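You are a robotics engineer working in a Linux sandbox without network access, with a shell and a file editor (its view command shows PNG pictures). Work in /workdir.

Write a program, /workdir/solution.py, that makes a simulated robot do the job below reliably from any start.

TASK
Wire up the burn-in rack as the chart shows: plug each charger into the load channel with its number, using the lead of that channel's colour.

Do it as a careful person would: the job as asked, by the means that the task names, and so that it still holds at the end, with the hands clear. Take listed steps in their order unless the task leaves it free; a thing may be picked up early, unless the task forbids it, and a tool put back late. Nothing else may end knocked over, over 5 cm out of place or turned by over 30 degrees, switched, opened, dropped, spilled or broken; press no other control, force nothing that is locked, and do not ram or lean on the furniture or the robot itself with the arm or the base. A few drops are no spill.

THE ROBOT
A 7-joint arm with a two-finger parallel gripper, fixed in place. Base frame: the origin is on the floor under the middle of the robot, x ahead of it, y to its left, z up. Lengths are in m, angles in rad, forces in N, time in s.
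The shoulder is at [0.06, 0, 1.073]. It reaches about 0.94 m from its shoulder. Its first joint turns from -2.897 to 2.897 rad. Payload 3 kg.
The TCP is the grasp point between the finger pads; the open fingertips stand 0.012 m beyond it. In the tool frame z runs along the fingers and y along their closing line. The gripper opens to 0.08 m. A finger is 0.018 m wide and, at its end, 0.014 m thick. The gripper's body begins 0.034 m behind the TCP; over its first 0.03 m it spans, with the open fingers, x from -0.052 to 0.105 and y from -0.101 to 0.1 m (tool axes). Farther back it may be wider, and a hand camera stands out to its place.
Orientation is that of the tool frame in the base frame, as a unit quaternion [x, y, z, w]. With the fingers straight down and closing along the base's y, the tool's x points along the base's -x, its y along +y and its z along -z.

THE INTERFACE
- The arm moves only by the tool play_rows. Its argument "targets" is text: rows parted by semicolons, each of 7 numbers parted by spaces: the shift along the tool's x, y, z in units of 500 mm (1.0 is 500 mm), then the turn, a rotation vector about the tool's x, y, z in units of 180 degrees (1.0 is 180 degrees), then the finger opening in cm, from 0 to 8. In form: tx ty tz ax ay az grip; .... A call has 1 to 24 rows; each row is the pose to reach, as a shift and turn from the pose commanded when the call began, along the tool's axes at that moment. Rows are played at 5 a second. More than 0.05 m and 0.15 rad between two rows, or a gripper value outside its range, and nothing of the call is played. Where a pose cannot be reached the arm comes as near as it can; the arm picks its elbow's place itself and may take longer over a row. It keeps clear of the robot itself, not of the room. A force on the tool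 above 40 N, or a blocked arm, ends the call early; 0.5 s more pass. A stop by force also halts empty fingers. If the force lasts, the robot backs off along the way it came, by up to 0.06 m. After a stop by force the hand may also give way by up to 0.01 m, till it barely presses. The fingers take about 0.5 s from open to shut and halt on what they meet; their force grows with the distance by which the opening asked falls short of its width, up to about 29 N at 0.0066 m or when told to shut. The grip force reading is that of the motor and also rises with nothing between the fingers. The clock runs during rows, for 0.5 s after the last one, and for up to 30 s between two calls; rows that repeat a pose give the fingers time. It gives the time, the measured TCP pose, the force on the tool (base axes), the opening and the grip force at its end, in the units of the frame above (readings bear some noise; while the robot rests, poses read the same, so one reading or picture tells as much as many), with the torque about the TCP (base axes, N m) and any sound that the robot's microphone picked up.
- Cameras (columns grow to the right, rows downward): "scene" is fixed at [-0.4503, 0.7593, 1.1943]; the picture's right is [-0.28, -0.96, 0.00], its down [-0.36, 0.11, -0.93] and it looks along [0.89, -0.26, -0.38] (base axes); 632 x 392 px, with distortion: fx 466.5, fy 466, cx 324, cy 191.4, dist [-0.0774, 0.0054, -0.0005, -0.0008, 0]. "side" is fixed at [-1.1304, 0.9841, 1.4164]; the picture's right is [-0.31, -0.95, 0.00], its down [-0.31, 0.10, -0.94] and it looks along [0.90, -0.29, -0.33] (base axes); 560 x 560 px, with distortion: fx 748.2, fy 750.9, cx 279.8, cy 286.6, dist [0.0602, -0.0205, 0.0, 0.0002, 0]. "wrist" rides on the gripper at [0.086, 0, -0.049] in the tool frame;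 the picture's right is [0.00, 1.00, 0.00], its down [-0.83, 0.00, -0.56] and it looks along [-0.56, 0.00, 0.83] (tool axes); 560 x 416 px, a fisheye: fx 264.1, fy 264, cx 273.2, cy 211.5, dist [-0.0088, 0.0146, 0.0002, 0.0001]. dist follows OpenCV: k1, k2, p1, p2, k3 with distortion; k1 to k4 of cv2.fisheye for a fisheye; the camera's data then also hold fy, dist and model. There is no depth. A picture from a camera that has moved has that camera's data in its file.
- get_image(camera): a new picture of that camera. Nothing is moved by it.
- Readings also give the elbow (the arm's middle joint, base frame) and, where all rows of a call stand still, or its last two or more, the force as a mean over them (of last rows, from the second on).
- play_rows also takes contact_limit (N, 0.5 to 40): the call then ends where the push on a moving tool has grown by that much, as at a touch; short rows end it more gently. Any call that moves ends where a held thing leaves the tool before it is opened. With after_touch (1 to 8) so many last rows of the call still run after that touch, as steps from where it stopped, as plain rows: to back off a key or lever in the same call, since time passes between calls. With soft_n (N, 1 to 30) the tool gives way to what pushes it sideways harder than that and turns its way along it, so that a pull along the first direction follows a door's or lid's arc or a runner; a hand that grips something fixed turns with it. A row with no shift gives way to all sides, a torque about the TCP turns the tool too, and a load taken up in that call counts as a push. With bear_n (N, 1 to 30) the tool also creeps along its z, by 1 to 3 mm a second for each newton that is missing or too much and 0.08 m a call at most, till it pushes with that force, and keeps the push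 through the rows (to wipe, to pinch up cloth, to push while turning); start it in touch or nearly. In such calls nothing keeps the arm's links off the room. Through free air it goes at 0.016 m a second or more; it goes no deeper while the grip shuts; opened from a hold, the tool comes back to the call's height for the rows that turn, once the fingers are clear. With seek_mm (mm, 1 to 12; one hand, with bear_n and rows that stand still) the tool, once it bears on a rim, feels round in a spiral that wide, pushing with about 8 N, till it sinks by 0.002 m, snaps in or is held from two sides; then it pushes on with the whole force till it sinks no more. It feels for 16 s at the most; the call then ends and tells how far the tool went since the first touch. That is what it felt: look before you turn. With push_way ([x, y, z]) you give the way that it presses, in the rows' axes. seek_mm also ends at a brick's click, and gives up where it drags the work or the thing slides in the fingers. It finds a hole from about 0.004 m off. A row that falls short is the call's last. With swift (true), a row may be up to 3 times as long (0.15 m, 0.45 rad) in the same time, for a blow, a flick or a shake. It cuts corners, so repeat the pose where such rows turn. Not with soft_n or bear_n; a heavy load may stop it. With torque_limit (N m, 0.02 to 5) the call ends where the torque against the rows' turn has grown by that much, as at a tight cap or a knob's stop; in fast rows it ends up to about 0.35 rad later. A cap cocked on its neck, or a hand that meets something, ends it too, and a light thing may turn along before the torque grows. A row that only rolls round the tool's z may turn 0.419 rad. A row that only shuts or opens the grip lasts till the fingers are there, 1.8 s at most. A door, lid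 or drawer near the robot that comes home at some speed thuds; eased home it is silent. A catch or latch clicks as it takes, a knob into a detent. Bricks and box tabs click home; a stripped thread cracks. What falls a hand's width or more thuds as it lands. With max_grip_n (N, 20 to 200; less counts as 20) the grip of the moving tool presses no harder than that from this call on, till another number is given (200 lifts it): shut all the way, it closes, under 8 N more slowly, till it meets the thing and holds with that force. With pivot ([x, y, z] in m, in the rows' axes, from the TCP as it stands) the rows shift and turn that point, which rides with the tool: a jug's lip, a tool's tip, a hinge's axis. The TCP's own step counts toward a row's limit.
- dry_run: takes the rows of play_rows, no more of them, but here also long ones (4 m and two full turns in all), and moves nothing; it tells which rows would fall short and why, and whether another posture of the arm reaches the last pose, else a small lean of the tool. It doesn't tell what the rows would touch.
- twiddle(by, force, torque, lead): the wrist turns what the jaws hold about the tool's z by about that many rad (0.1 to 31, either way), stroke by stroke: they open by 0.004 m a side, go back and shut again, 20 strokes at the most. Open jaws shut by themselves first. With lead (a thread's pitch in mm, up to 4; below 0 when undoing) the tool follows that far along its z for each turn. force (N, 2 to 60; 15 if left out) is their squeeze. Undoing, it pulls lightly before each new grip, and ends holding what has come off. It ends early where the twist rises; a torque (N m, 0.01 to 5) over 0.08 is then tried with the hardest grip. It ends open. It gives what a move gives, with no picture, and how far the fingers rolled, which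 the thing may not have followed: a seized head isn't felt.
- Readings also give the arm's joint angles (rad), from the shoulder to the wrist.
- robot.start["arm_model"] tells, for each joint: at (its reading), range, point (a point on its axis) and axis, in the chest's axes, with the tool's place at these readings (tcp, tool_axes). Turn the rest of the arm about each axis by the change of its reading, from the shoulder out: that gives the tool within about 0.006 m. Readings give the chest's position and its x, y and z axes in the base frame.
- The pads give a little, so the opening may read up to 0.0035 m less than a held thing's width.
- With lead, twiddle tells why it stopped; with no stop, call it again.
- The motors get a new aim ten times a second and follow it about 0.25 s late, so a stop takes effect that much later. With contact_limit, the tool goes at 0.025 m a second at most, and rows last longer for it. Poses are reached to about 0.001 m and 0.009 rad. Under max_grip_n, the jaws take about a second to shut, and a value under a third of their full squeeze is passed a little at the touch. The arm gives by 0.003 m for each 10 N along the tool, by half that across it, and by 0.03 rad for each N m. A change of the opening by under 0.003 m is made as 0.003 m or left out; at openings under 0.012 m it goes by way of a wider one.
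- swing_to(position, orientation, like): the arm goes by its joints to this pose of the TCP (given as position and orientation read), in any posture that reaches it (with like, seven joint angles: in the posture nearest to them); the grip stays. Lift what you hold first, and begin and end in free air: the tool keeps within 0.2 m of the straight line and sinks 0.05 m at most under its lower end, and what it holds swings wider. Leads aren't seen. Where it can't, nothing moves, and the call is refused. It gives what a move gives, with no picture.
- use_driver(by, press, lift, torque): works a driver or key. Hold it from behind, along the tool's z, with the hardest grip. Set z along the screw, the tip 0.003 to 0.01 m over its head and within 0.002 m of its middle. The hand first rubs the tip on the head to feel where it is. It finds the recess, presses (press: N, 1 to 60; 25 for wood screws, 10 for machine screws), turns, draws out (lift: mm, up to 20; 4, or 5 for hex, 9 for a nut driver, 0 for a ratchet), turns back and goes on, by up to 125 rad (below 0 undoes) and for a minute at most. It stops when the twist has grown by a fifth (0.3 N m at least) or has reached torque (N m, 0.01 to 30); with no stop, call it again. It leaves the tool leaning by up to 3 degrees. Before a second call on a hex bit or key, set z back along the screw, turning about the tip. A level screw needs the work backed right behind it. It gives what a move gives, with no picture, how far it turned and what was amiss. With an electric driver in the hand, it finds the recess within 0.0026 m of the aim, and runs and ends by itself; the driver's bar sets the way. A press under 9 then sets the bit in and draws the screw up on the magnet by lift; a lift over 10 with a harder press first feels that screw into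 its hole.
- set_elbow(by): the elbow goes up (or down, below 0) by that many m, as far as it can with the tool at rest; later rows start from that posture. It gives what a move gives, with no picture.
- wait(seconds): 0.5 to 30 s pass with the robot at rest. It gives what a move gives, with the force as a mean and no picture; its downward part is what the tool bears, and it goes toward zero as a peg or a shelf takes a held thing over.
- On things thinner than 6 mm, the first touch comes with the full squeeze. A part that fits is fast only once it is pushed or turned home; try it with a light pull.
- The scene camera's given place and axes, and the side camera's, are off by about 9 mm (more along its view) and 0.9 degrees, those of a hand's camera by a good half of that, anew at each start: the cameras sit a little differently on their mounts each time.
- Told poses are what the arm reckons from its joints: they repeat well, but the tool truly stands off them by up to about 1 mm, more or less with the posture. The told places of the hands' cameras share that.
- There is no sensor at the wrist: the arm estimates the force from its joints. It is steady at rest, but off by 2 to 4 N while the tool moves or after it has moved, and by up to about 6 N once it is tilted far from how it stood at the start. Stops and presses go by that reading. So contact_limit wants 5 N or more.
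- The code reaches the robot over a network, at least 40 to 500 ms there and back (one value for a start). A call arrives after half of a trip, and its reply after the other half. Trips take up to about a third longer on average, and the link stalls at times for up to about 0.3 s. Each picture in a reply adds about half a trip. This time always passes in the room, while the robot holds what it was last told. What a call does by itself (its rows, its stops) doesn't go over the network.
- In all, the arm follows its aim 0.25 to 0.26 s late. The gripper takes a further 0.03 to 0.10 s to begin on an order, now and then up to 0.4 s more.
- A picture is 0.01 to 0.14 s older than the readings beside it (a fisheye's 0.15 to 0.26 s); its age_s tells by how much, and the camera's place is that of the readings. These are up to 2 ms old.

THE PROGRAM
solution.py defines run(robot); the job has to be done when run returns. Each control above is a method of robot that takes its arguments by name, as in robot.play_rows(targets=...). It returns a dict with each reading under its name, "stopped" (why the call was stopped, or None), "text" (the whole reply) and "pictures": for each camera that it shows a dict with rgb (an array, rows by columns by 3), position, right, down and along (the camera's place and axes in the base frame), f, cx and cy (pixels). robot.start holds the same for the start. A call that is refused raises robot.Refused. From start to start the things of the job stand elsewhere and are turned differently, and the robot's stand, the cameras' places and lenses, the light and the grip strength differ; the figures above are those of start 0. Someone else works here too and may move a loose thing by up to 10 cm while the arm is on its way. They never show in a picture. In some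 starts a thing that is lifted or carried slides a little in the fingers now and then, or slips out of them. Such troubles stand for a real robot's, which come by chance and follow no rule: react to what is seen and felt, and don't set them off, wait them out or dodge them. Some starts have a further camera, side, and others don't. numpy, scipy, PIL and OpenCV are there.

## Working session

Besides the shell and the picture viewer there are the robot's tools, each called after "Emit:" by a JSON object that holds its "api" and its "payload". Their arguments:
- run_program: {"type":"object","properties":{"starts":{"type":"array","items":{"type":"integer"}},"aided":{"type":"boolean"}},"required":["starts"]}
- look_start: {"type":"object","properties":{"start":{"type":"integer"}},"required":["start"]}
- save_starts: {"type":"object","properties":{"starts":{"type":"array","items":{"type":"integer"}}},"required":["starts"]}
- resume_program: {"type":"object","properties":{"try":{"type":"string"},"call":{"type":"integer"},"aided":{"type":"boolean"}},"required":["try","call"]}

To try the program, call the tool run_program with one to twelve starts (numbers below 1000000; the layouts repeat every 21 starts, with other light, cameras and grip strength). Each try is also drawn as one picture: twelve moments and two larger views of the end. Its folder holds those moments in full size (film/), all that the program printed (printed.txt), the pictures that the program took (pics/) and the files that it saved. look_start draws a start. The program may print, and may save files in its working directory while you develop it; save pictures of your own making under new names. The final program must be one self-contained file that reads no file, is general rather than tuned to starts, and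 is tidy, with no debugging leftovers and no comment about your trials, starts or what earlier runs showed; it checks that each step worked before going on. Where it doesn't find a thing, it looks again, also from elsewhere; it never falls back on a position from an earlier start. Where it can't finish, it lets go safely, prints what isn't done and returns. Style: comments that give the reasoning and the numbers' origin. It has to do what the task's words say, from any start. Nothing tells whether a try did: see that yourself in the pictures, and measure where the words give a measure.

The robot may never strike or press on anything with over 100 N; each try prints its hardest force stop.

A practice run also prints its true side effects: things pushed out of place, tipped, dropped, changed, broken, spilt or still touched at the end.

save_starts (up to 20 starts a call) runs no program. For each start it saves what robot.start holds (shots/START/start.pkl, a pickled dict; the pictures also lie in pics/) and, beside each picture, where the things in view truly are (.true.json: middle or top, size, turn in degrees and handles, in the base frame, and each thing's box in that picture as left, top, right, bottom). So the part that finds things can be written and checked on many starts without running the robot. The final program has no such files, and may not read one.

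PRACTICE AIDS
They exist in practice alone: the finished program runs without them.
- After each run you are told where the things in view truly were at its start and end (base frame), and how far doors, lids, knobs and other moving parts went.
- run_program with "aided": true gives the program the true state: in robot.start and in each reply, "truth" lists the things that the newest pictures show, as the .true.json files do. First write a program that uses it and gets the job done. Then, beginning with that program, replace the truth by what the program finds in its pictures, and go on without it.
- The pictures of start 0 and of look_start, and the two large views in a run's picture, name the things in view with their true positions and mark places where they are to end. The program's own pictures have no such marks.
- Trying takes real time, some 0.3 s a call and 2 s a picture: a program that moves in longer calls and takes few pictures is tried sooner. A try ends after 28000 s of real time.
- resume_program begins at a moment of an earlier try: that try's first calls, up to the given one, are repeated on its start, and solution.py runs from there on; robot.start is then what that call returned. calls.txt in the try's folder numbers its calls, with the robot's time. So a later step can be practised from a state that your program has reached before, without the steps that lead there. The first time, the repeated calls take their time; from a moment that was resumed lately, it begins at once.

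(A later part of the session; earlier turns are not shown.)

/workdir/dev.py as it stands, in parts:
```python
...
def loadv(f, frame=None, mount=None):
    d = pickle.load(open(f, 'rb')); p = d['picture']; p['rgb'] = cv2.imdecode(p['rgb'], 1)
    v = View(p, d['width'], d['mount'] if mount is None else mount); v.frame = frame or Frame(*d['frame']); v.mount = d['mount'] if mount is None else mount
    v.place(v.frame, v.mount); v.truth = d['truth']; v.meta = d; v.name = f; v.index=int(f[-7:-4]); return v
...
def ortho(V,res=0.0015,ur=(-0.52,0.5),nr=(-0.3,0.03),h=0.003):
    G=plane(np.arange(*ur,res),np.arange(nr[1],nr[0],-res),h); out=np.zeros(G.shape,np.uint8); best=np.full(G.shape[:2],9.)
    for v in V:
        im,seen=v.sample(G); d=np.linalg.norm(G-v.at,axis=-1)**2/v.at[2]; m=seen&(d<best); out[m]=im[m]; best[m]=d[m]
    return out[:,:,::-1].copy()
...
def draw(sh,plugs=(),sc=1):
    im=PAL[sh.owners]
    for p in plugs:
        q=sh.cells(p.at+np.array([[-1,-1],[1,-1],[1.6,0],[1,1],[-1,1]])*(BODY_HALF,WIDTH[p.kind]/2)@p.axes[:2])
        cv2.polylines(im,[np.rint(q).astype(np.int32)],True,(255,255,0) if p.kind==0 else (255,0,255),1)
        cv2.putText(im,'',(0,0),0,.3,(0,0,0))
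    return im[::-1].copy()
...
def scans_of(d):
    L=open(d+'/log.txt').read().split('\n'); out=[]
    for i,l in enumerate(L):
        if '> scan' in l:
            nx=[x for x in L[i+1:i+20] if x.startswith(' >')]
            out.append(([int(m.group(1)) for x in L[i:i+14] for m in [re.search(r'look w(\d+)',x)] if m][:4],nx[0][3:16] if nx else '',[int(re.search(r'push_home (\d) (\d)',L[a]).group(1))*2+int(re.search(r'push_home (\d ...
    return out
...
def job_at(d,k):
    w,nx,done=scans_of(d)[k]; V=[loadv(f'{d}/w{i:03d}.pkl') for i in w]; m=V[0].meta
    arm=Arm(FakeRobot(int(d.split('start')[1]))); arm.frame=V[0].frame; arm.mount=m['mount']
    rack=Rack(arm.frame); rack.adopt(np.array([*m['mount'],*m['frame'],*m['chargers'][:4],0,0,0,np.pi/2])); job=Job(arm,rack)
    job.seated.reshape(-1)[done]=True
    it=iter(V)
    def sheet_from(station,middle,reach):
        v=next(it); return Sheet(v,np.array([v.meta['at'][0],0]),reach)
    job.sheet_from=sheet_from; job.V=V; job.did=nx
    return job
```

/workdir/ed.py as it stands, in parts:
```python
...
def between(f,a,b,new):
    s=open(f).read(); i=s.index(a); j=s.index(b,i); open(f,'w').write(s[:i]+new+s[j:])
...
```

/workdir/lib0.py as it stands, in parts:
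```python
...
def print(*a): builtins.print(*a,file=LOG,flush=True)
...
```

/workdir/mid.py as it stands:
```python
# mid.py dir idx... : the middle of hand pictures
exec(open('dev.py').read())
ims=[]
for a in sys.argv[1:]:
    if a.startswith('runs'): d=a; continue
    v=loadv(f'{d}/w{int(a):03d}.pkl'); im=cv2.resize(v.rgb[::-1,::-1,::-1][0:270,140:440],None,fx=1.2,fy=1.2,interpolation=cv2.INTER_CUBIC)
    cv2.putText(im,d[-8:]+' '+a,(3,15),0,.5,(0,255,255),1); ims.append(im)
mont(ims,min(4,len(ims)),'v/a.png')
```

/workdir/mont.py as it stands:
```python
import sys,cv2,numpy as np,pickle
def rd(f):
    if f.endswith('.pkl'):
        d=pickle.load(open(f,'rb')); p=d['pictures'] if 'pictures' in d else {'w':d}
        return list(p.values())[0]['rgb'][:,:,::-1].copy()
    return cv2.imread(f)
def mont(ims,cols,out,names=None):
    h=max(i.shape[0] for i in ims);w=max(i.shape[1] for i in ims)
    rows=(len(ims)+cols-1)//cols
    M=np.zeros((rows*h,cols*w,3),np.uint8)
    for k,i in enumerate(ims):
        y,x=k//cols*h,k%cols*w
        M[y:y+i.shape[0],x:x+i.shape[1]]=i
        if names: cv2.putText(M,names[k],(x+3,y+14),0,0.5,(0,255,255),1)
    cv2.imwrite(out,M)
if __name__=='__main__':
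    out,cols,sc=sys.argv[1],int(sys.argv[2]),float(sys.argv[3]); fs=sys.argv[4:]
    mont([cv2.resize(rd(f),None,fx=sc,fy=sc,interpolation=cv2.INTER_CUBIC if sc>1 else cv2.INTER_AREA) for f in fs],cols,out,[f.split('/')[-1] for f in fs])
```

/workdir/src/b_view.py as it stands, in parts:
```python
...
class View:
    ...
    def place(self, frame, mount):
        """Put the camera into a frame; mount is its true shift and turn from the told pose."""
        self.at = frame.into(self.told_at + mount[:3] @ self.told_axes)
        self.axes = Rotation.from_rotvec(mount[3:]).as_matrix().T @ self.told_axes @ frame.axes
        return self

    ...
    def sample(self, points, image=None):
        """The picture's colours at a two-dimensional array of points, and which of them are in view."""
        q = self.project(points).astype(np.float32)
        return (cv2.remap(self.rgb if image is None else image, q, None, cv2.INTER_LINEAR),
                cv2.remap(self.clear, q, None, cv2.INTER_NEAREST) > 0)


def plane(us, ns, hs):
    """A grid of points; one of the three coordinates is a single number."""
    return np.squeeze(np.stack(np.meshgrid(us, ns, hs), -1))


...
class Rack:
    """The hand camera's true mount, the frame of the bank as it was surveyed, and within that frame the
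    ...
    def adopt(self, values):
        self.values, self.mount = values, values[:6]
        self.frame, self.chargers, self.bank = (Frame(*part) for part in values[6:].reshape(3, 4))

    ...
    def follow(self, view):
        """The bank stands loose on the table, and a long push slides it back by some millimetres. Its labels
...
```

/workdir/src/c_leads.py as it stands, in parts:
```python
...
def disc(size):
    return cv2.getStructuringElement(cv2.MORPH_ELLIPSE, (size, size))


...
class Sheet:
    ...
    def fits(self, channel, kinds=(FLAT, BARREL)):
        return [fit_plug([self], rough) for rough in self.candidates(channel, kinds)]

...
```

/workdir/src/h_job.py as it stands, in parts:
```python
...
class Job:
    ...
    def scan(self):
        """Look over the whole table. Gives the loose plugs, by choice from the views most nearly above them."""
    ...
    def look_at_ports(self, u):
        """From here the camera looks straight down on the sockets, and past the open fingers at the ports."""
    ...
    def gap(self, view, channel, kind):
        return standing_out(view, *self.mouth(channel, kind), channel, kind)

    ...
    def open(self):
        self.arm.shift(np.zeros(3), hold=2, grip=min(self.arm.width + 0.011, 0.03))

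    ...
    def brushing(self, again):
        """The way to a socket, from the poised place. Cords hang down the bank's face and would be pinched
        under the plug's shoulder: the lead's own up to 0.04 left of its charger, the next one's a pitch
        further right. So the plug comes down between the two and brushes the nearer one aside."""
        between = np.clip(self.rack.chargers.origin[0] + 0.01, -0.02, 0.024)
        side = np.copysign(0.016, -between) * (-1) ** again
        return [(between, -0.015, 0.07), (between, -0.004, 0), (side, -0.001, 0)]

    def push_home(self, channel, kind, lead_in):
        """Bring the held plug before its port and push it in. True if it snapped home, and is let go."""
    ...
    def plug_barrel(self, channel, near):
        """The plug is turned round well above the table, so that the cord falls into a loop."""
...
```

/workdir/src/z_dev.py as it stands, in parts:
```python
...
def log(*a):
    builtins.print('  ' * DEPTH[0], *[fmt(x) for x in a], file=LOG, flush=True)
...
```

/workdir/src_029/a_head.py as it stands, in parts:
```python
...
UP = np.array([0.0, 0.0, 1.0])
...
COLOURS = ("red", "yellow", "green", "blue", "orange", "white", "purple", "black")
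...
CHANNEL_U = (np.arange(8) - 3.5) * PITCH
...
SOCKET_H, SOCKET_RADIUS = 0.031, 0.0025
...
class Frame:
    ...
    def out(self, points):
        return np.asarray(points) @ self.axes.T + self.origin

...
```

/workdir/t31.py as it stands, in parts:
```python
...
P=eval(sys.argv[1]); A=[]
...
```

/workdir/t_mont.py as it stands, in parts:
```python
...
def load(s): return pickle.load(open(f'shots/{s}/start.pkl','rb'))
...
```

```bash
cd /workdir && cat > t40.py <<'E'
exec(open('dev.py').read())
d=sys.argv[1]; ims=[]
S=scans_of(d)
for k in map(int,sys.argv[2:]):
    job=job_at(d,k); P=job.scan(); print(k,job.did,S[k][0],[(COLOURS[c],kk,np.round(p.at,3).tolist(),round(p.misfit,2)) for (c,kk),p in P.items() if c==7])
    for sh in job.sheets: print('   ',[(p.kind,np.round(p.at,3).tolist(),round(p.misfit,2)) for p in sh.fits(7)])
    o=ortho(job.V,0.0012,nr=(-0.3,0.12)); 
    dr=np.hstack([draw(sh,[p for p in P.values()]) for sh in job.sheets]); dr=cv2.resize(dr,(o.shape[1],int(dr.shape[0]*o.shape[1]/dr.shape[1])),interpolation=cv2.INTER_AREA)
    ims.append(np.vstack([o,dr]))
mont(ims,2,'v/a.png')
E
python3 t40.py runs/030_start66 7 15
```

```text
7 free_landing  [66, 67, 68, 69] [('black', 0, [-0.2, -0.262, 0.004], np.float64(0.17)), ('black', 1, [0.49, 0.037, 0.006], np.float64(0.14))]
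    [(0, [0.493, 0.041, 0.004], np.float64(0.18)), (1, [0.49, 0.037, 0.006], np.float64(0.14)), (1, [0.487, 0.029, 0.006], np.float64(0.14)), (1, [0.496, -0.032, 0.007], np.float64(0.18)), (1, [0.491, -0.041, 0.007], np.float64(0.22))]
    [(0, [0.107, -0.099, 0.004], np.float64(0.31)), (0, [0.116, -0.103, 0.004], np.float64(0.35)), (1, [0.122, -0.104, 0.007], np.float64(0.24)), (1, [0.108, -0.099, 0.007], np.float64(0.39)), (0, [0.055, -0.141, 0.004], np.float64(0.33)), (1, [0.055, -0.143, 0.007], np.float64(0.32)), (1, [0.047, -0.147, 0.007], np.float64(0.38)), (1, [0.001, -0.174, 0.007], np.float64(0.41))]
    [(0, [0.043, -0.149, 0.004], np.float64(0.42)), (1, [0.041, -0.15, 0.006], np.float64(0.36)), (1, [0.029, -0.158, 0.006], np.float64(0.45))]
    [(0, [-0.193, -0.262, 0.004], np.float64(0.21)), (0, [-0.2, -0.262, 0.004], np.float64(0.17)), (1, [-0.206, -0.26, 0.008], np.float64(0.27)), (1, [-0.193, -0.26, 0.007], np.float64(0.26))]
15 free_landing  [126, 127, 128, 129] [('black', 0, [0.492, 0.036, 0.004], np.float64(0.15)), ('black', 1, [-0.011, -0.259, 0.006], np.float64(0.19))]
    [(0, [-0.139, -0.135, 0.004], np.float64(0.38)), (0, [-0.151, -0.134, 0.004], np.float64(0.44)), (1, [-0.144, -0.136, 0.007], np.float64(0.52)), (1, [-0.155, -0.136, 0.007], np.float64(0.45)), (1, [-0.204, -0.26, 0.007], np.float64(0.22)), (1, [-0.191, -0.26, 0.006], np.float64(0.27)), (1, [-0.203, -0.26, 0.006], np.float64(0.19)), (1, [-0.191, -0.26, 0.006], np.float64(0.27))]
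    [(0, [-0.131, -0.129, 0.004], np.float64(0.42)), (0, [-0.134, -0.136, 0.004], np.float64(0.35)), (1, [-0.133, -0.129, 0.007], np.float64(0.52)), (1, [-0.133, -0.138, 0.007], np.float64(0.45)), (1, [-0.011, -0.259, 0.006], np.float64(0.19)), (1, [-0.018, -0.259, 0.006], np.float64(0.33)), (0, [-0.148, -0.131, 0.004], np.float64(0.45)), (0, [-0.155, -0.132, 0.004], np.float64(0.4)), (1, [-0.149, -0.131, 0.007], np.float64(0.53)), (1, [-0.148, -0.137, 0.007], np.float64(0.56))]
    []
    [(0, [0.492, 0.036, 0.004], np.float64(0.15)), (1, [0.491, 0.035, 0.006], np.float64(0.1)), (1, [0.487, 0.027, 0.006], np.float64(0.12)), (1, [0.496, -0.033, 0.007], np.float64(0.18)), (1, [0.491, -0.042, 0.007], np.float64(0.22))]
```

View /workdir/v/a.png

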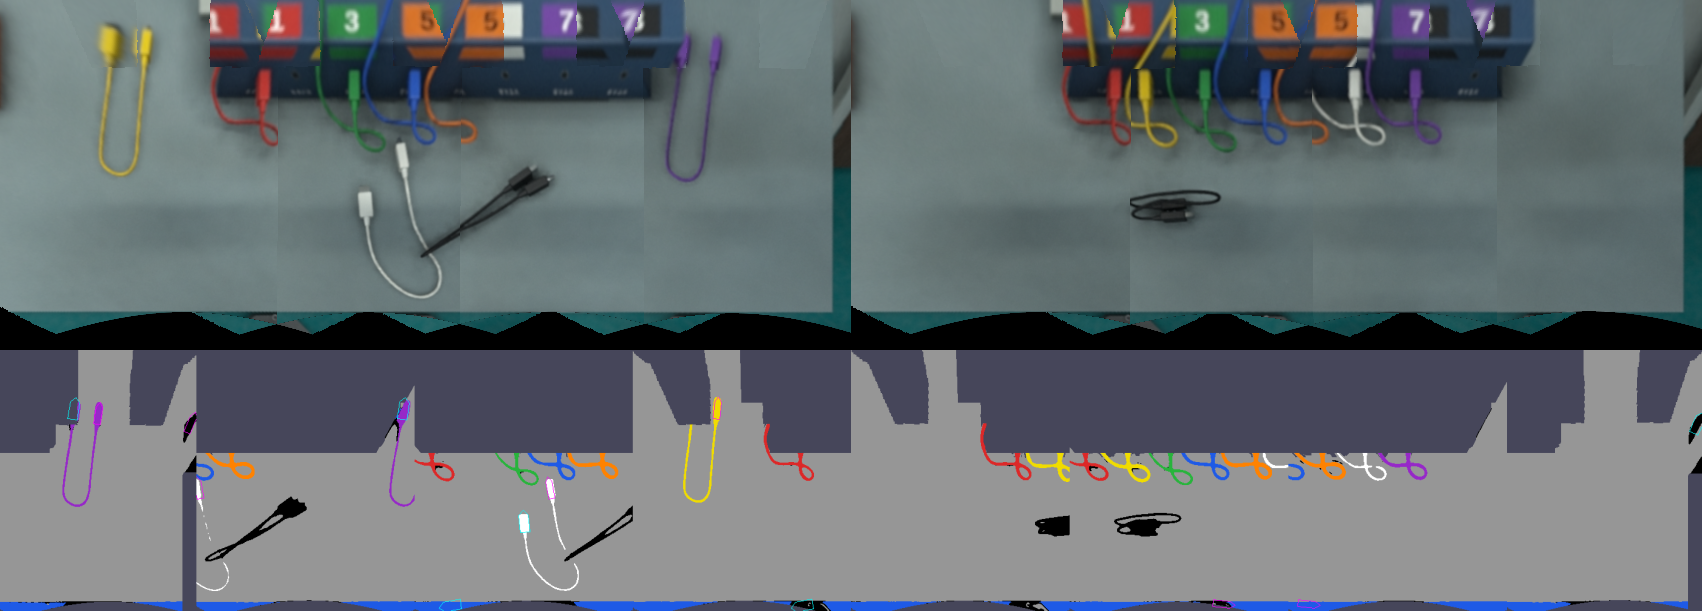

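```bash
cd /workdir && d=runs/030_start65 && grep -n "rack \[" $d/log.txt | cut -c1-260; grep -nE "> (plug_barrel|push_home|unplug|press|gap) 7|< gap|look w" $d/log.txt | awk '/plug_barrel 7/{f=1} f' | cut -c1-110 | head -40
```

```text
20: rack [0.0019, -0.0014, -0.0017, -0.0018, -0.0044, -0.0048, 0.2482, 0.5877, 0.741, 0.7837, 0.0, 0.0936, 0.0005, 1.5711, 0.0, 0.0, 0.0, 1.5708]
576:     > plug_barrel 7 [0.197, -0.177, 0.0] 
580:           look w071 [0.1263, -0.1168, 0.1512] t 714.6
584:         look w072 [0.1818, -0.17, 0.0851] t 723.2
593:       look w073 [0.2165, -0.0595, 0.1108] t 739.1
598:       > push_home 7 1 [[0.01, -0.015, 0.07], [0.01, -0.004, 0], [-0.016, -0.001, 0]] 
615:       look w074 [0.2172, 0.0695, 0.1607] t 775.5
621:       < gap 0.001
622:       > unplug 7 1 
631:       look w075 [0.2168, -0.0596, 0.1092] t 790.2
636:       > push_home 7 1 [[0.01, -0.015, 0.07], [0.01, -0.004, 0], [0.016, -0.001, 0]] 
667:   look w076 [-0.1865, 0.0699, 0.1599] t 877.5
673:   < gap -0.0005
675:   < gap -0.0015
677:   < gap 0.0
679:   < gap -0.001
681:   look w077 [-0.0616, 0.0698, 0.1599] t 880.4
687:   < gap -0.0005
689:   < gap -0.0005
691:   < gap -0.0005
693:   < gap 0.001
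707:   look w078 [0.0617, 0.07, 0.1605] t 904.7
713:   < gap -0.0005
715:   < gap -0.002
717:   < gap inf
719:   < gap inf
721:   look w079 [0.1861, 0.0707, 0.1602] t 907.5
727:   < gap inf
729:   < gap inf
731:   < gap -0.0015
733:   < gap inf
736:   look w080 [0.3564, -0.1205, 0.1698] t 910.9
738:   look w081 [0.1377, -0.1191, 0.1705] t 914.0
740:   look w082 [-0.0826, -0.1194, 0.1691] t 917.2
742:   look w083 [-0.3023, -0.1204, 0.1698] t 920.3
744: > plug_barrel 7 [0.1911, -0.1485, 0.0066] 
748:       look w084 [0.2609, -0.0863, 0.1515] t 926.7
751:     look w085 [0.1941, -0.1463, 0.0847] t 933.2
759:   look w086 [0.2168, -0.0595, 0.1096] t 946.9
764:   > push_home 7 1 [[0.01, -0.015, 0.07], [0.01, -0.004, 0], [0.016, -0.001, 0]] 
775:   look w087 [0.2169, 0.0693, 0.1606] t 966.8
```

```bash
cd /workdir && d=runs/030_start65 && sed -n 593,666p $d/log.txt | sed -e 's/ Q \[[^]]*\]//' | cut -c1-200 | grep -v edges; python3 mid.py $d 73 74 75 86 87 88 89 90
```

```text
       look w073 [0.2165, -0.0595, 0.1108] t 739.1
       > push_home 7 1 [[0.01, -0.015, 0.07], [0.01, -0.004, 0], [-0.016, -0.001, 0]] 
         #325 t743 10 at [217.0, -31.5, 39.6] miss 0.3 h0.01 t0.06 q7 -0.28 F [0.3, -0.9, 1.9] w 0.0138 
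         #326 t744 3 at [217.0, -31.5, 39.6] miss 0.3 h0.00 t0.06 q7 -0.28 F [1.3, -1.4, 2.5] w 0.0138 
         #327 t749 24 at [218.0, -23.0, 39.7] miss 10.6 h-0.00 t0.05 q7 -0.28 F [1.2, -3.9, 2.2] w 0.01 {'contact_limit': 24} stopped in row 22: the force on the tool changed by as much as was asked; 
         #328 t750 1 at [217.8, -23.0, 39.6] miss 0.2 h-0.01 t0.05 q7 -0.28 F [2.6, -2.8, -0.7] w 0.01 
         #329 t752 2 at [217.8, -23.1, 39.6] miss 2.9 h-0.01 t0.06 q7 -0.28 F [2.3, 3.4, -4.0] w 0.01 
         #330 t760 6 at [217.8, -22.8, 41.7] miss 2.1 h-0.00 t0.03 q7 -0.27 F [1.8, -9.9, -0.2] w 0.0099 {'seek_mm': 4, 'bear_n': 24} the tool went since the first touch: [0.0002, 0.0002, 0.002] stopp
         #331 t762 5 at [218.1, -23.2, 40.3] miss 0.3 h0.00 t0.08 q7 -0.29 F [0.5, -24.7, 9.2] w 0.0099 {'bear_n': 24}
         #332 t764 5 at [217.8, -18.6, 42.7] miss 3.5 h0.00 t-0.02 q7 -0.23 F [0.5, -18.6, 6.7] w 0.0099 {'bear_n': 24}
         #333 t765 6 at [217.8, -17.5, 38.9] miss 6.5 h0.00 t0.15 q7 -0.33 F [1.7, -27.2, 9.6] w 0.0098 {'bear_n': 24} heard: snap stops so far: 1, the hardest at 40 N stopped in row 5: the force on t
         #334 t766 1 at [217.9, -17.6, 38.9] miss 0.1 h0.00 t0.15 q7 -0.33 F [1.0, -4.9, 7.0] w 0.0098  stops so far: 1, the hardest at 40 N
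         #335 t768 3 at [217.9, -17.6, 39.0] miss 0.1 h0.00 t0.14 q7 -0.33 F [-0.3, -1.4, 1.8] w 0.0208  stops so far: 1, the hardest at 40 N
         #336 t770 3 at [217.8, -17.7, 97.6] miss 1.4 h0.00 t0.15 q7 -0.22 F [0.1, -0.4, 2.5] w 0.0208  stops so far: 1, the hardest at 40 N
       < push_home True
       #337 t772 6 at [218.7, -18.3, 210.1] miss 1.1 h-0.00 t0.15 q7 0.09 F [0.4, -1.5, 2.1] w 0.0208  stops so far: 1, the hardest at 40 N
       #338 t774 5 at [215.6, 70.3, 199.5] miss 1.5 h0.00 t0.00 q7 -0.12 F [0.6, -1.2, 1.8] w 0.0208  stops so far: 1, the hardest at 40 N
       #339 t776 3 at [217.7, 69.6, 160.7] miss 1.1 h0.00 t-0.00 q7 -0.15 F [1.2, -2.0, 0.1] w 0.0798  stops so far: 1, the hardest at 40 N
       look w074 [0.2172, 0.0695, 0.1607] t 775.5
       > gap S 7 1 
       < gap 0.001
       > unplug 7 1 
         #341 t779 7 at [217.2, -19.7, 84.7] miss 0.6 h0.00 t0.11 q7 -0.24 F [0.0, -1.1, 0.2] w 0.0249  stops so far: 1, the hardest at 40 N
         > shut_on G([0.2176, -0.0201, 0.0398] h0.01 t0.10 o0.0250 f0.0270 c0.00) [0.009, 0.0155] 
           #342 t780 3 at [217.6, -20.3, 53.5] miss 0.4 h0.01 t0.10 q7 -0.31 F [0.6, 0.8, 1.2] w 0.0249  stops so far: 1, the hardest at 40 N
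           #343 t783 8 at [217.8, -19.8, 40.0] miss 0.4 h0.01 t0.10 q7 -0.33 F [-0.1, -0.8, 1.6] w 0.0249 {'contact_limit': 12} stops so far: 1, the hardest at 40 N
           #344 t784 3 at [217.8, -19.8, 40.2] miss 0.2 h0.01 t0.09 q7 -0.33 F [-0.2, -0.6, 2.6] w 0.0102  stops so far: 1, the hardest at 40 N
         #345 t787 9 at [217.9, -44.6, 40.1] miss 0.2 h0.01 t0.10 q7 -0.34 F [-1.1, 1.2, 1.0] w 0.0102  heard: pop stops so far: 1, the hardest at 40 N
         #346 t788 3 at [217.7, -65.6, 70.3] miss 1.0 h-0.00 t0.10 q7 -0.26 F [-2.0, -1.6, 2.2] w 0.0102  stops so far: 1, the hardest at 40 N
       #347 t790 4 at [217.1, -59.9, 109.1] miss 0.9 h-0.00 t0.10 q7 -0.16 F [1.2, -1.6, 0.4] w 0.0102  stops so far: 1, the hardest at 40 N
       look w075 [0.2168, -0.0596, 0.1092] t 790.2
       > push_home 7 1 [[0.01, -0.015, 0.07], [0.01, -0.004, 0], [0.016, -0.001, 0]] 
         #349 t794 9 at [217.4, -30.7, 40.7] miss 0.8 h0.01 t0.09 q7 -0.35 F [-0.3, -0.7, 2.1] w 0.0102  stops so far: 1, the hardest at 40 N
         #350 t796 3 at [216.6, -30.9, 39.8] miss 0.5 h0.01 t0.09 q7 -0.35 F [-1.4, -1.7, 2.6] w 0.0102  stops so far: 1, the hardest at 40 N
         #351 t800 24 at [217.8, -22.9, 40.4] miss 11.0 h0.00 t0.08 q7 -0.33 F [1.0, -4.0, 1.8] w 0.0102 {'contact_limit': 24} stops so far: 1, the hardest at 40 N stopped in row 17: the force on the 
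         #352 t801 1 at [217.8, -22.9, 40.2] miss 0.2 h-0.00 t0.09 q7 -0.34 F [2.9, -3.1, 1.5] w 0.0102  stops so far: 1, the hardest at 40 N
         #353 t802 2 at [217.9, -24.8, 40.1] miss 1.2 h0.00 t0.09 q7 -0.34 F [2.2, 0.1, 1.2] w 0.0102  stops so far: 1, the hardest at 40 N
         #354 t820 6 at [219.3, -22.9, 42.2] miss 3.1 h0.03 t0.06 q7 -0.34 F [0.0, -8.5, 2.0] w 0.0102 {'seek_mm': 4, 'bear_n': 24} the tool went since the first touch: [0.002, 0.0, 0.0022] stops so f
         #355 t821 1 at [219.3, -22.9, 42.4] miss 0.2 h0.03 t0.06 q7 -0.34 F [-1.0, -6.8, -7.4] w 0.0101  stops so far: 1, the hardest at 40 N
         #356 t822 2 at [219.6, -22.8, 43.9] miss 3.5 h0.04 t0.07 q7 -0.35 F [-2.4, -2.0, -8.5] w 0.0102  stops so far: 1, the hardest at 40 N
         #357 t840 6 at [218.8, -22.3, 46.2] miss 2.5 h0.04 t0.07 q7 -0.24 F [-0.3, -8.2, 0.7] w 0.0102 {'seek_mm': 8, 'bear_n': 24} the tool went since the first touch: [-0.0001, 0.0008, 0.0019] stop
         #358 t841 1 at [218.8, -22.3, 46.3] miss 0.1 h0.04 t0.07 q7 -0.24 F [-8.4, -7.2, -9.2] w 0.0102  stops so far: 1, the hardest at 40 N
         #359 t844 9 at [222.9, -44.1, 51.7] miss 7.0 h0.03 t0.09 q7 -0.30 F [-0.3, -0.1, 2.2] w 0.0102  stops so far: 1, the hardest at 40 N
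         #360 t845 3 at [222.7, -64.2, 81.5] miss 0.3 h-0.00 t0.09 q7 -0.20 F [-0.5, -1.5, 0.9] w 0.0102  stops so far: 1, the hardest at 40 N
       < push_home False
       #361 t846 2 at [218.1, -59.2, 109.3] miss 1.5 h-0.00 t0.09 q7 -0.12 F [0.4, -2.1, 1.9] w 0.0102  stops so far: 1, the hardest at 40 N
       > put_down [0.1839, -0.1553, 0.0066] 3.2145 
         #362 t852 24 at [186.9, -139.0, 109.8] miss 0.7 h2.84 t0.09 q7 -2.71 F [0.1, -1.3, 1.6] w 0.0102  stops so far: 1, the hardest at 40 N
         #363 t854 3 at [183.1, -150.1, 109.0] miss 0.8 h3.21 t0.09 q7 -3.00 F [-0.1, -0.8, 2.8] w 0.0102  stops so far: 1, the hardest at 40 N
         #364 t855 4 at [183.6, -148.5, 31.4] miss 0.9 h3.22 t0.09 q7 -3.10 F [0.2, -0.8, 2.0] w 0.0102  stops so far: 1, the hardest at 40 N
         #365 t858 9 at [183.4, -149.5, 19.4] miss 2.2 h3.21 t0.09 q7 -3.10 F [1.0, -1.3, 6.1] w 0.0102 {'contact_limit': 12} stops so far: 1, the hardest at 40 N
         #366 t860 3 at [183.4, -149.4, 19.6] miss 0.2 h3.21 t0.09 q7 -3.10 F [0.8, -0.8, 1.2] w 0.0212  stops so far: 1, the hardest at 40 N
         #367 t862 3 at [183.6, -150.5, 77.4] miss 2.5 h3.21 t0.09 q7 -3.04 F [-2.5, -1.3, 1.1] w 0.0212  stops so far: 1, the hardest at 40 N
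     ! TROUBLE plug_barrel its barrel plug didn't go in
 > let_go 
   #368 t863 3 at [183.6, -150.2, 77.2] miss 0.3 h3.21 t0.09 q7 -3.04 F [-2.7, -1.4, 1.0] w 0.0302  stops so far: 1, the hardest at 40 N
   #369 t865 3 at [183.1, -149.9, 137.7] miss 0.7 h3.21 t0.09 q7 -3.00 F [-0.6, -0.3, 1.9] w 0.0302  stops so far: 1, the hardest at 40 N
 > inspect 
   #370 t871 24 at [183.4, -149.5, 204.3] miss 0.5 h0.24 t0.09 q7 -0.04 F [-1.8, -1.6, 1.3] w 0.0302  stops so far: 1, the hardest at 40 N
   #371 t872 4 at [183.2, -150.1, 209.5] miss 0.5 h0.01 t0.09 q7 0.22 F [1.5, -1.0, 1.2] w 0.0302  stops so far: 1, the hardest at 40 N
   #372 t876 13 at [-179.6, 63.1, 200.6] miss 1.3 h-0.00 t0.00 q7 0.76 F [-0.1, -0.4, 2.0] w 0.0302  stops so far: 1, the hardest at 40 N
   #373 t878 4 at [-185.9, 69.9, 159.7] miss 0.3 h0.00 t0.00 q7 0.75 F [0.0, -1.0, 2.0] w 0.0796  stops so far: 1, the hardest at 40 N
```

View /workdir/v/a.png

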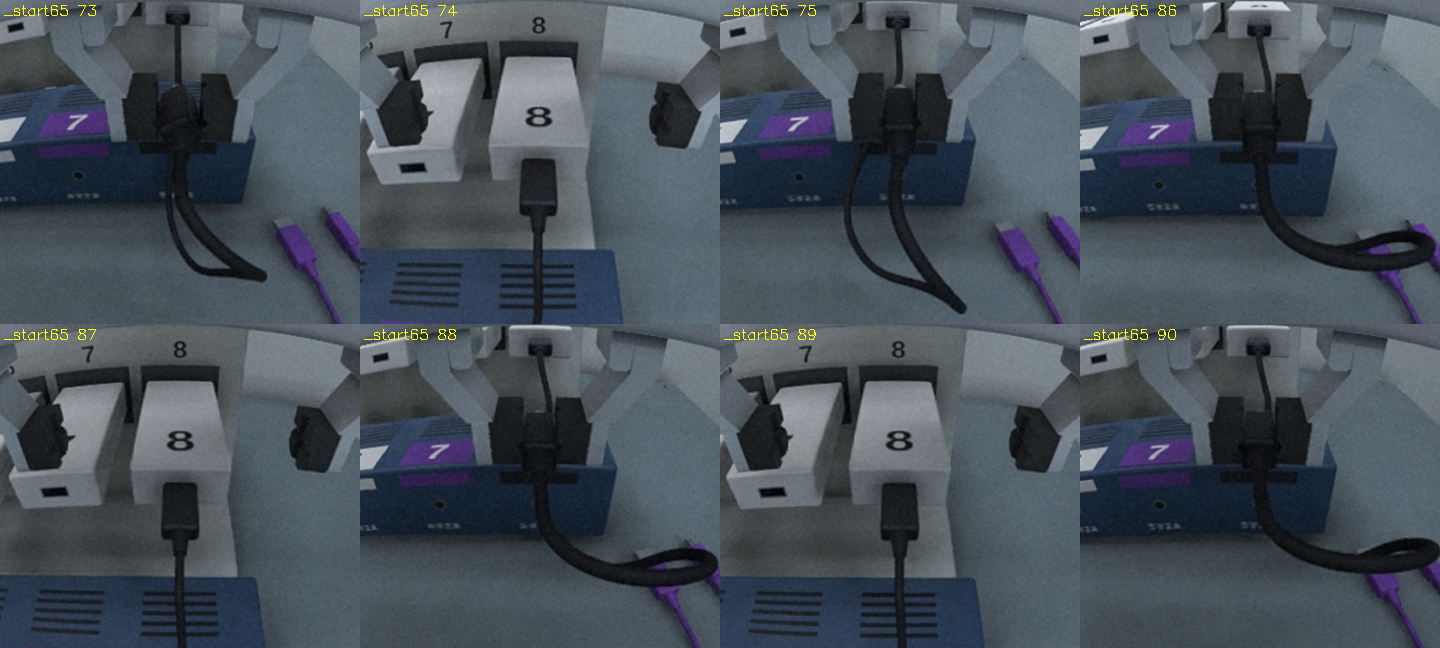

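```bash
cd /workdir && cat > t41.py <<'E'
import re,glob,sys
for d in sorted(sum([glob.glob(a) for a in sys.argv[1:]],[])):
    L=open(d+'/log.txt').read().split('\n'); out=[]; cur=None
    off=[l for l in L if l.strip().startswith('rack [')][0]; off=eval(off.strip()[5:])[10]
    for i,l in enumerate(L):
        m=re.search(r'> plug_barrel (\d)',l)
        if m: cur=[int(m.group(1))]; out.append(cur)
        if '> inspect' in l or '> scan' in l: cur=None
        m=re.search(r'< gap (\S+)',l)
        if m and cur is not None: cur.append(float(m.group(1))*1000)
        if '< push_home False' in l and cur is not None: cur.append('X')
    print(d[-11:],'%.3f'%off,[o for o in out if len(o)>2 or 'X' in o])
E
python3 t41.py 'runs/02[6789]_*' 'runs/030_*'
```

```text
Traceback (most recent call last):
  File "/workdir/t41.py", line 4, in <module>
    off=[l for l in L if l.strip().startswith('rack [')][0]; off=eval(off.strip()[5:])[10]
        ~~~~~~~~~~~~~~~~~~~~~~~~~~~~~~~~~~~~~~~~~~~~~~~~^^^
IndexError: list index out of range
```

```bash
cd /workdir && sed -i "s/    off=\[l for/    if not any(l.strip().startswith('rack [') for l in L): continue\n    off=[l for/" t41.py && python3 t41.py 'runs/02[3-9]_*' 'runs/030_*'
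```

```text
/023_start1 0.012 []
023_start10 0.014 []
023_start12 0.028 []
023_start13 0.000 []
023_start14 0.000 []
023_start15 0.000 []
023_start16 -0.000 []
023_start17 -0.015 []
023_start18 0.000 [[7, 'X']]
023_start19 0.000 []
/023_start2 0.000 []
023_start20 0.000 []
029_start43 0.012 [[3, 'X']]
029_start52 0.014 [[1, 0.5, 0.5], [5, 'X'], [5, 'X'], [7, 'X']]
029_start53 0.021 []
029_start54 0.028 [[1, 1.0, 0.0]]
029_start55 0.000 []
029_start56 0.000 []
029_start57 0.000 [[7, 'X'], [7, inf, inf], [0, 'X']]
029_start58 0.000 []
029_start59 -0.015 [[7, 'X'], [7, 0.5, 0.0]]
029_start60 0.000 [[6, 0.5, -0.5]]
029_start61 -0.000 [[7, 'X'], [0, 0.5, -0.5]]
029_start62 -0.000 []
030_start63 -0.006 []
030_start64 0.012 []
030_start65 0.000 [[7, 1.0, 'X'], [7, 2.0, 2.0]]
030_start66 -0.020 []
030_start67 -0.008 [[5, 'X']]
030_start68 -0.000 []
030_start69 0.000 [[3, 9.0, 8.5], [7, 'X'], [7, 0.5, -1.0]]
030_start70 -0.005 []
030_start71 -0.003 [[7, 0.5, -0.5]]
030_start72 -0.000 [[7, 'X'], [3, 0.5, -0.5], [2, 0.5, 0.0]]
030_start76 0.000 []
030_start81 0.000 []
```

```bash
cd /workdir && cp -r src src_030 && cat ed.py mkres.py && cat > t42.py <<'E'
# scans of many runs: the plugs found, to compare versions
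exec(open('dev.py').read())
from multiprocessing import Pool
def one(a):
    d,k=a
    try: job=job_at(d,k); P=job.scan()
    except Exception as e: return a,None
    return a,{key:(p.at,p.heading,p.misfit) for key,p in P.items()}
A=[(d,k) for d in sorted(glob.glob('runs/030_*')) for k in range(len(scans_of(d)))]
with Pool(os.cpu_count()) as p: R=dict(p.map(one,A,1))
pickle.dump(R,open(sys.argv[1],'wb')); print(len(R))
E
nproc; time python3 t42.py /tmp/s0.pkl
```

```text
def sub(f,a,b,n=1):
    s=open(f).read(); assert s.count(a)>=1,(f,a); open(f,'w').write(s.replace(a,b,n))
def between(f,a,b,new):
    s=open(f).read(); i=s.index(a); j=s.index(b,i); open(f,'w').write(s[:i]+new+s[j:])
J='src/h_job.py'
# mkres.py rundir body.py : builds solution.py that restores the survey of that run and then runs body
import sys,pickle,glob,subprocess,numpy as np,re
d=pickle.load(open(sorted(glob.glob(sys.argv[1]+'/w*.pkl'))[-1],'rb'))
s=int(sys.argv[1].split('start')[1])
st=pickle.load(open(f'shots/{s%21}/start.pkl','rb'))
ch=d.get('chargers',(0,0.1,0,np.pi/2))
open('/tmp/x_res.py','w').write(f'''
def run(robot):
    robot.start.setdefault('arm_model', {dict(range=st['arm_model']['range'],point=st['arm_model']['point'])!r})
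    robot.start.setdefault('chest position', {st['chest position']!r})
    arm = Arm(robot); ARM[0] = arm
    rack = Rack(Frame(*{[float(x) for x in d['frame']]})); rack.adopt(np.array({[float(x) for x in (*d['mount'],*d['frame'],*ch,0,0,0,np.pi/2)]}))
    arm.frame, arm.mount = rack.frame, rack.mount
    job = Job(arm, rack); RACK[0] = rack
    arm.grip = 0.0 if arm.reading['finger_force'] > 10 else arm.width
'''+''.join('    '+l for l in open(sys.argv[2])))
subprocess.run(['./build.sh','/tmp/x_res.py'])
2
136
real	4m23.680s
user	8m26.779s
sys	0m3.855s
```

```bash
cd /workdir && python3 - <<'E'
exec(open('ed.py').read())
between('src/c_leads.py',"        # Toward the table's rim","    @staticmethod",'''        # Toward the table's rim, an odd patch wider than two plugs side by side is the floor or the tray;
        # what isn't in view may be part of it.
        rim = (self.grid[..., 1] < -0.19) | (abs(self.grid[..., 0]) > 0.38)
        patches = np.pad(odd | ~seen, 40, constant_values=1)
        floor = cv2.morphologyEx(patches, cv2.MORPH_OPEN, np.ones((41, 41), np.uint8))[40:-40, 40:-40]
        return rgb / table, seen & ~(rim & (cv2.dilate(floor * seen, disc(15)) > 0))

''')
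E
cat > t43.py <<'E'
import pickle,sys,numpy as np
A,B=(pickle.load(open(f,'rb')) for f in sys.argv[1:3])
f=lambda v: None if v is None else (np.round(v[0][:2],3).tolist(),round(float(v[2]),2))
for a in A:
    if A[a] is None: continue
    for key in set(A[a])|set(B[a]):
        x,y=A[a].get(key),B[a].get(key)
        if x is None or y is None or np.linalg.norm(x[0]-y[0])>0.004: print(a[0][-8:],a[1],tuple(map(int,key)),f(x),f(y))
print('rim:',[(a[0][-2:],a[1],tuple(map(int,k)),f(v)) for a in B if B[a] for k,v in B[a].items() if v[0][1]<-0.235 or abs(v[0][0])>0.44])
E
time python3 t42.py /tmp/s1.pkl; python3 t43.py /tmp/s0.pkl /tmp/s1.pkl
```

```text
136
_start66 5 (7, 1) ([0.487, 0.06], 0.12) None
_start66 5 (7, 0) ([-0.218, -0.262], 0.2) ([0.115, -0.104], 0.3)
_start66 6 (7, 1) ([0.487, 0.027], 0.13) ([0.084, -0.121], 0.21)
_start66 6 (7, 0) ([0.493, 0.039], 0.16) None
_start66 7 (7, 1) ([0.49, 0.037], 0.14) ([0.122, -0.104], 0.24)
_start66 7 (7, 0) ([-0.2, -0.262], 0.17) None
_start66 8 (7, 0) ([-0.241, -0.262], 0.15) ([0.119, -0.103], 0.29)
_start66 9 (7, 0) ([-0.24, -0.262], 0.17) None
_start66 10 (7, 0) ([-0.22, -0.262], 0.19) ([0.108, -0.1], 0.3)
_start66 11 (7, 1) ([-0.044, -0.259], 0.15) ([0.038, -0.152], 0.23)
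_start66 11 (7, 0) ([-0.221, -0.262], 0.13) ([0.118, -0.103], 0.24)
_start66 12 (7, 1) ([-0.048, -0.259], 0.19) ([0.122, -0.104], 0.25)
_start66 12 (7, 0) ([-0.233, -0.262], 0.17) None
_start66 13 (7, 0) ([-0.238, -0.262], 0.17) ([0.108, -0.1], 0.29)
_start66 14 (7, 0) ([-0.225, -0.262], 0.13) ([0.118, -0.103], 0.24)
_start66 15 (7, 0) ([0.492, 0.036], 0.15) None
_start66 15 (7, 1) ([-0.011, -0.259], 0.19) None
_start66 16 (7, 0) ([-0.225, -0.262], 0.23) None
_start66 17 (7, 0) ([-0.238, -0.262], 0.16) None
_start66 17 (7, 1) ([-0.053, -0.259], 0.17) None
_start66 18 (7, 0) ([-0.226, -0.262], 0.17) ([-0.16, -0.131], 0.17)
_start66 18 (7, 1) ([0.487, 0.061], 0.14) None
_start66 19 (7, 0) ([-0.241, -0.262], 0.15) None
_start66 19 (7, 1) ([-0.055, -0.259], 0.17) None
_start66 20 (7, 1) ([0.487, 0.048], 0.15) ([-0.135, -0.118], 0.24)
_start66 21 (7, 0) ([-0.206, -0.262], 0.19) ([-0.144, -0.125], 0.19)
_start66 21 (7, 1) ([0.487, 0.042], 0.13) None
_start66 22 (7, 1) ([0.491, 0.053], 0.12) None
_start66 23 (7, 0) ([-0.244, -0.262], 0.15) None
_start66 23 (7, 1) ([-0.059, -0.259], 0.16) None
rim: [('66', 10, (7, 1), ([0.486, 0.066], 0.13)), ('66', 16, (7, 1), ([0.487, 0.067], 0.13))]
real	3m43.210s
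user	7m3.411s
sys	0m3.532s
```

```bash
cd /workdir && python3 - <<'E'
exec(open('ed.py').read())
between(J,"    def brushing(","    def push_home(",'''    def brushing(self, again):
        """The way to a socket, from the poised place. Cords hang down the bank's face and would be pinched
        under the plug's shoulder: the lead's own up to 0.04 left of its charger, the next one's a pitch
        further right. So the plug comes down between the two and brushes the nearer one aside. If it has
        to come again, it sweeps the whole channel, closer to the face and from either side by turns."""
        if again:
            start, end = np.array([-0.028, 0.024]) * (-1) ** again
            return [(start, -0.015, 0.07), (start, -0.008, 0), (start, 0.001, 0), (end, 0.001, 0)]
        between = np.clip(self.rack.chargers.origin[0] + 0.01, -0.02, 0.024)
        return [(between, -0.015, 0.07), (between, -0.004, 0), (np.copysign(0.016, -between), -0.001, 0)]

''')
E
grep -n "" runs/030_start65/calls.txt | sed -n '395,402p' | cut -c1-120; sed -n 740,748p runs/030_start65/log.txt | cut -c1-120
cat > /tmp/b.py <<'E'
job.seated[7,0]=True; job.setbacks[7]=1; arm.grip=0.03
job.plug_barrel(7,np.array([0.1911,-0.1485,0.0066]))
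log(job.gap(job.look_at_ports(0.186),7,1))
E
python3 mkres.py runs/030_start65 /tmp/b.py
```

```text
395:395 917.2 s play_rows
396:396 917.5 s get_image
397:397 920.3 s play_rows
398:398 920.7 s get_image
399:399 926.7 s play_rows
400:400 927.1 s get_image
401:401 933.2 s play_rows
402:402 933.6 s get_image
   look w082 [-0.0826, -0.1194, 0.1691] t 917.2
   #397 t920 8 at [-301.9, -120.6, 169.9] miss 1.1 h-0.00 t0.00 q7 1.15 F [-1.7, -1.6, 2.4] w 0.0302  Q [1.36, 0.78, 0.4
   look w083 [-0.3023, -0.1204, 0.1698] t 920.3
 < scan {'[5, 0]': 'P(white flat [-0.072, -0.1103, 0.0045] h0.12 p0.00 r0.00 m0.06)', '[5, 1]': 'P(white barrel [-0.0355
 > plug_barrel 7 [0.1911, -0.1485, 0.0066] 
   > take 7 1 [0.1911, -0.1485, 0.0066] 
     > look_for 7 1 [0.1911, -0.1485, 0.0066] 
       #399 t927 17 at [261.2, -86.4, 151.4] miss 2.6 h0.01 t0.00 q7 0.07 F [0.9, -1.7, 1.5] w 0.0302  Q [0.47, 0.07, 0.
       look w084 [0.2609, -0.0863, 0.1515] t 926.7
1599 solution.py
```

Emit:
{"api": "resume_program", "payload": {"try": "030_start65", "call": 398}}

```text
start 65: the program ran to its end; ended at 1007 s after 41 calls; force stops 1, the hardest at 40 N; side effects: none; picture: runs/031_start65/film.png
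truly, at the start (base frame, m): red lead middle [0.051, 0.589, 0.742]; red flat plug middle [0.106, 0.664, 0.745], turned -49.0 degrees; red barrel plug middle [0.133, 0.634, 0.745], turned -49.0 degrees; yellow lead middle [-0.1, 0.681, 0.742]; yellow flat plug middle [-0.043, 0.756, 0.745], turned -50.0 degrees; yellow barrel plug middle [-0.017, 0.725, 0.745], turned -50.0 degrees; green lead middle [0.143, 0.431, 0.742]; green flat plug middle [0.2, 0.503, 0.745], turned -49.0 degrees; green barrel plug middle [0.227, 0.476, 0.745], turned -53.0 degrees; blue lead middle [-0.032, 0.637, 0.742]; blue flat plug middle [0.025, 0.71, 0.745], turned -50.0 degrees; blue barrel plug middle [0.051, 0.68, 0.745], turned -50.0 degrees; orange lead middle [0.261, 0.294, 0.742]; orange flat plug middle [0.325, 0.363, 0.745], turned -56.0 degrees; orange barrel plug middle [0.348, 0.33, 0.745], turned -56.0 degrees; white lead middle [0.08, 0.474, 0.742]
truly, at the end (base frame, m): red lead middle [0.089, 0.729, 0.786]; red flat plug middle [0.15, 0.796, 0.852], turned -45.0 degrees; red barrel plug middle [0.084, 0.73, 0.772], turned -46.0 degrees; yellow lead middle [0.111, 0.713, 0.79]; yellow flat plug middle [0.194, 0.753, 0.852], turned -45.0 degrees; yellow barrel plug middle [0.127, 0.686, 0.772], turned -45.0 degrees; green lead middle [0.165, 0.643, 0.784]; green flat plug middle [0.237, 0.709, 0.852], turned -45.0 degrees; green barrel plug middle [0.171, 0.642, 0.772], turned -45.0 degrees; blue lead middle [0.216, 0.599, 0.788]; blue flat plug middle [0.281, 0.665, 0.852], turned -45.0 degrees; blue barrel plug middle [0.215, 0.598, 0.772], turned -44.0 degrees; orange lead middle [0.245, 0.578, 0.788]; orange flat plug middle [0.325, 0.621, 0.852], turned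 -45.0 degrees; orange barrel plug middle [0.259, 0.554, 0.772], turned -45.0 degrees; white lead middle [0.079, 0.475, 0.742]
```

```bash
cd /workdir && d=runs/031_start65; sed -e 's/ Q \[[^]]*\]//' -e 's/stops so far: 1, the hardest at 40 N//' $d/log.txt | grep -v edges | cut -c1-150 | grep -E "look w|gap|push_home|snap|pop|stopped"; python3 mid.py $d 2 3 4 5 6 7
```

```text
       look w000 [0.2605, -0.0873, 0.1505] t 925.2
     look w001 [0.1948, -0.1461, 0.0855] t 931.7
   look w002 [0.2165, -0.0601, 0.1105] t 945.3
   > push_home 7 1 [[0.028, -0.015, 0.07], [0.028, -0.008, 0], [0.028, 0.001, 0], [-0.024, 0.001, 0]] 
     #13 t957 24 at [217.8, -20.3, 38.6] miss 6.7 h-0.00 t0.12 q7 0.13 F [1.2, -21.4, 9.1] w 0.0102 {'contact_limit': 24} heard: snap 
   < push_home True
   look w003 [0.2175, 0.0699, 0.1601] t 968.6
   > gap S 7 1 
   < gap 0.0005
     #26 t980 9 at [217.0, -47.8, 40.6] miss 0.8 h0.00 t0.10 q7 0.14 F [-1.1, 0.5, 2.5] w 0.0102  heard: pop 
   look w004 [0.2168, -0.06, 0.1105] t 983.2
   > push_home 7 1 [[-0.028, -0.015, 0.07], [-0.028, -0.008, 0], [-0.028, 0.001, 0], [0.024, 0.001, 0]] 
     #32 t994 24 at [218.0, -22.4, 40.9] miss 7.3 h-0.00 t0.09 q7 0.15 F [0.9, -4.5, 1.6] w 0.0102 {'contact_limit': 24} heard: snap  stopped in row 2
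   < push_home True
   look w005 [0.2161, 0.0695, 0.1602] t 1004.0
   > gap S 7 1 
   < gap 0.0005
 look w006 [0.1862, 0.0708, 0.1601] t 1006.2
 > gap S 7 1 
 < gap 0.0005Traceback (most recent call last):
  File "/workdir/mid.py", line 6, in <module>
    v=loadv(f'{d}/w{int(a):03d}.pkl'); im=cv2.resize(v.rgb[::-1,::-1,::-1][0:270,140:440],None,fx=1.2,fy=1.2,interpolation=cv2.INTER_CUBIC)
  File "<string>", line 7, in loadv
FileNotFoundError: [Errno 2] No such file or directory: 'runs/031_start65/w007.pkl'
```

View /workdir/v/a.png

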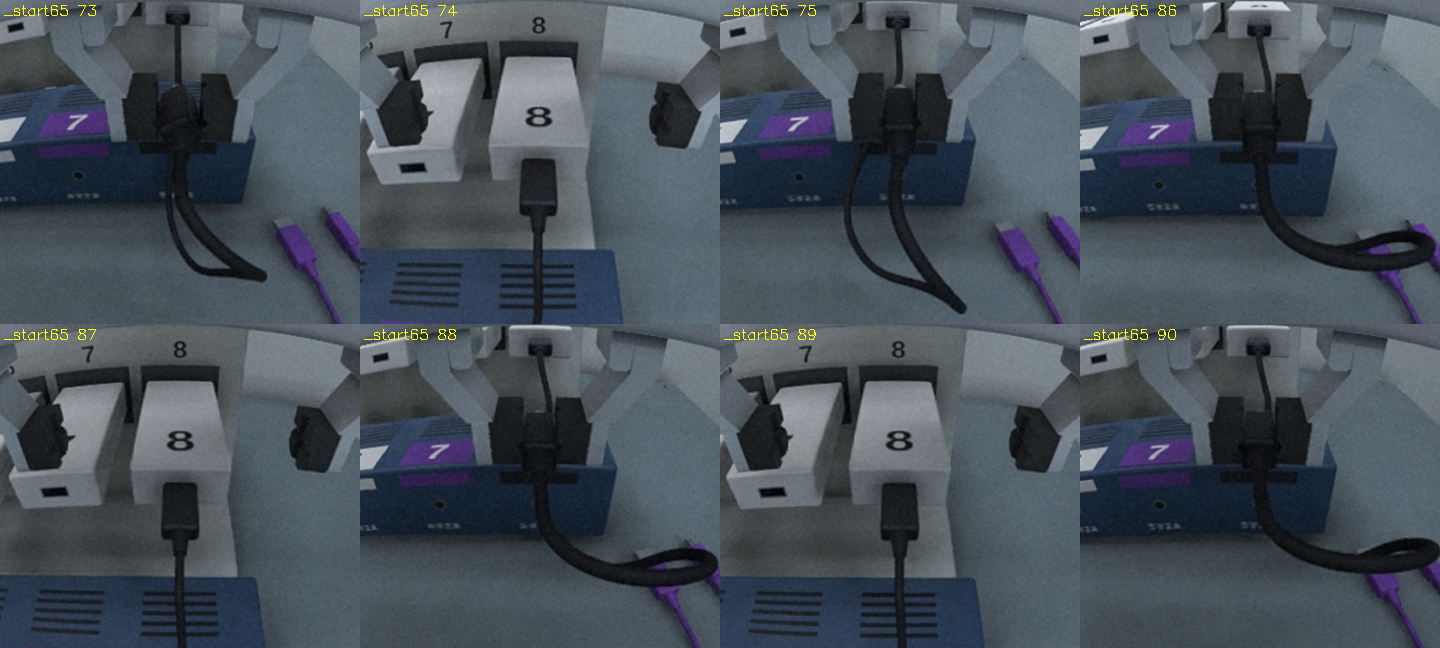

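```bash
cd /workdir && cat > t44.py <<'E'
exec(open('dev.py').read())
ims=[]
for a in sys.argv[1:]:
    if a.startswith('runs'): d=a; continue
    i,k=map(int,a.split(':')); v=loadv(f'{d}/w{i:03d}.pkl'); m=v.meta
    r=Rack(v.frame); r.adopt(np.array([*m['mount'],*m['frame'],*m['chargers'][:4],0,0,0,np.pi/2])); r.follow(v)
    G=plane(np.arange(-0.035,0.035,0.0002)+CHANNEL_U[k],np.arange(0.025,-0.06,-0.0002),0)
    im=v.sample(r.bank.out(G+UP*(SOCKET_H+0.0055)))[0][:,:,::-1]; im=np.uint8(255*(im/255.)**0.6).copy()
    for n in (-0.001,-0.029): y=int((0.025-n)/0.0002); im[y,:120]=im[y,-120:]=(255,0,255)
    cv2.putText(im,d[-11:]+' '+a,(3,15),0,.5,(0,255,255),1); ims.append(im)
mont(ims,min(5,len(ims)),'v/a.png')
E
python3 t44.py runs/030_start65 74:7 87:7 runs/031_start65 3:7 5:7 6:7
```

```text
(no output)
```

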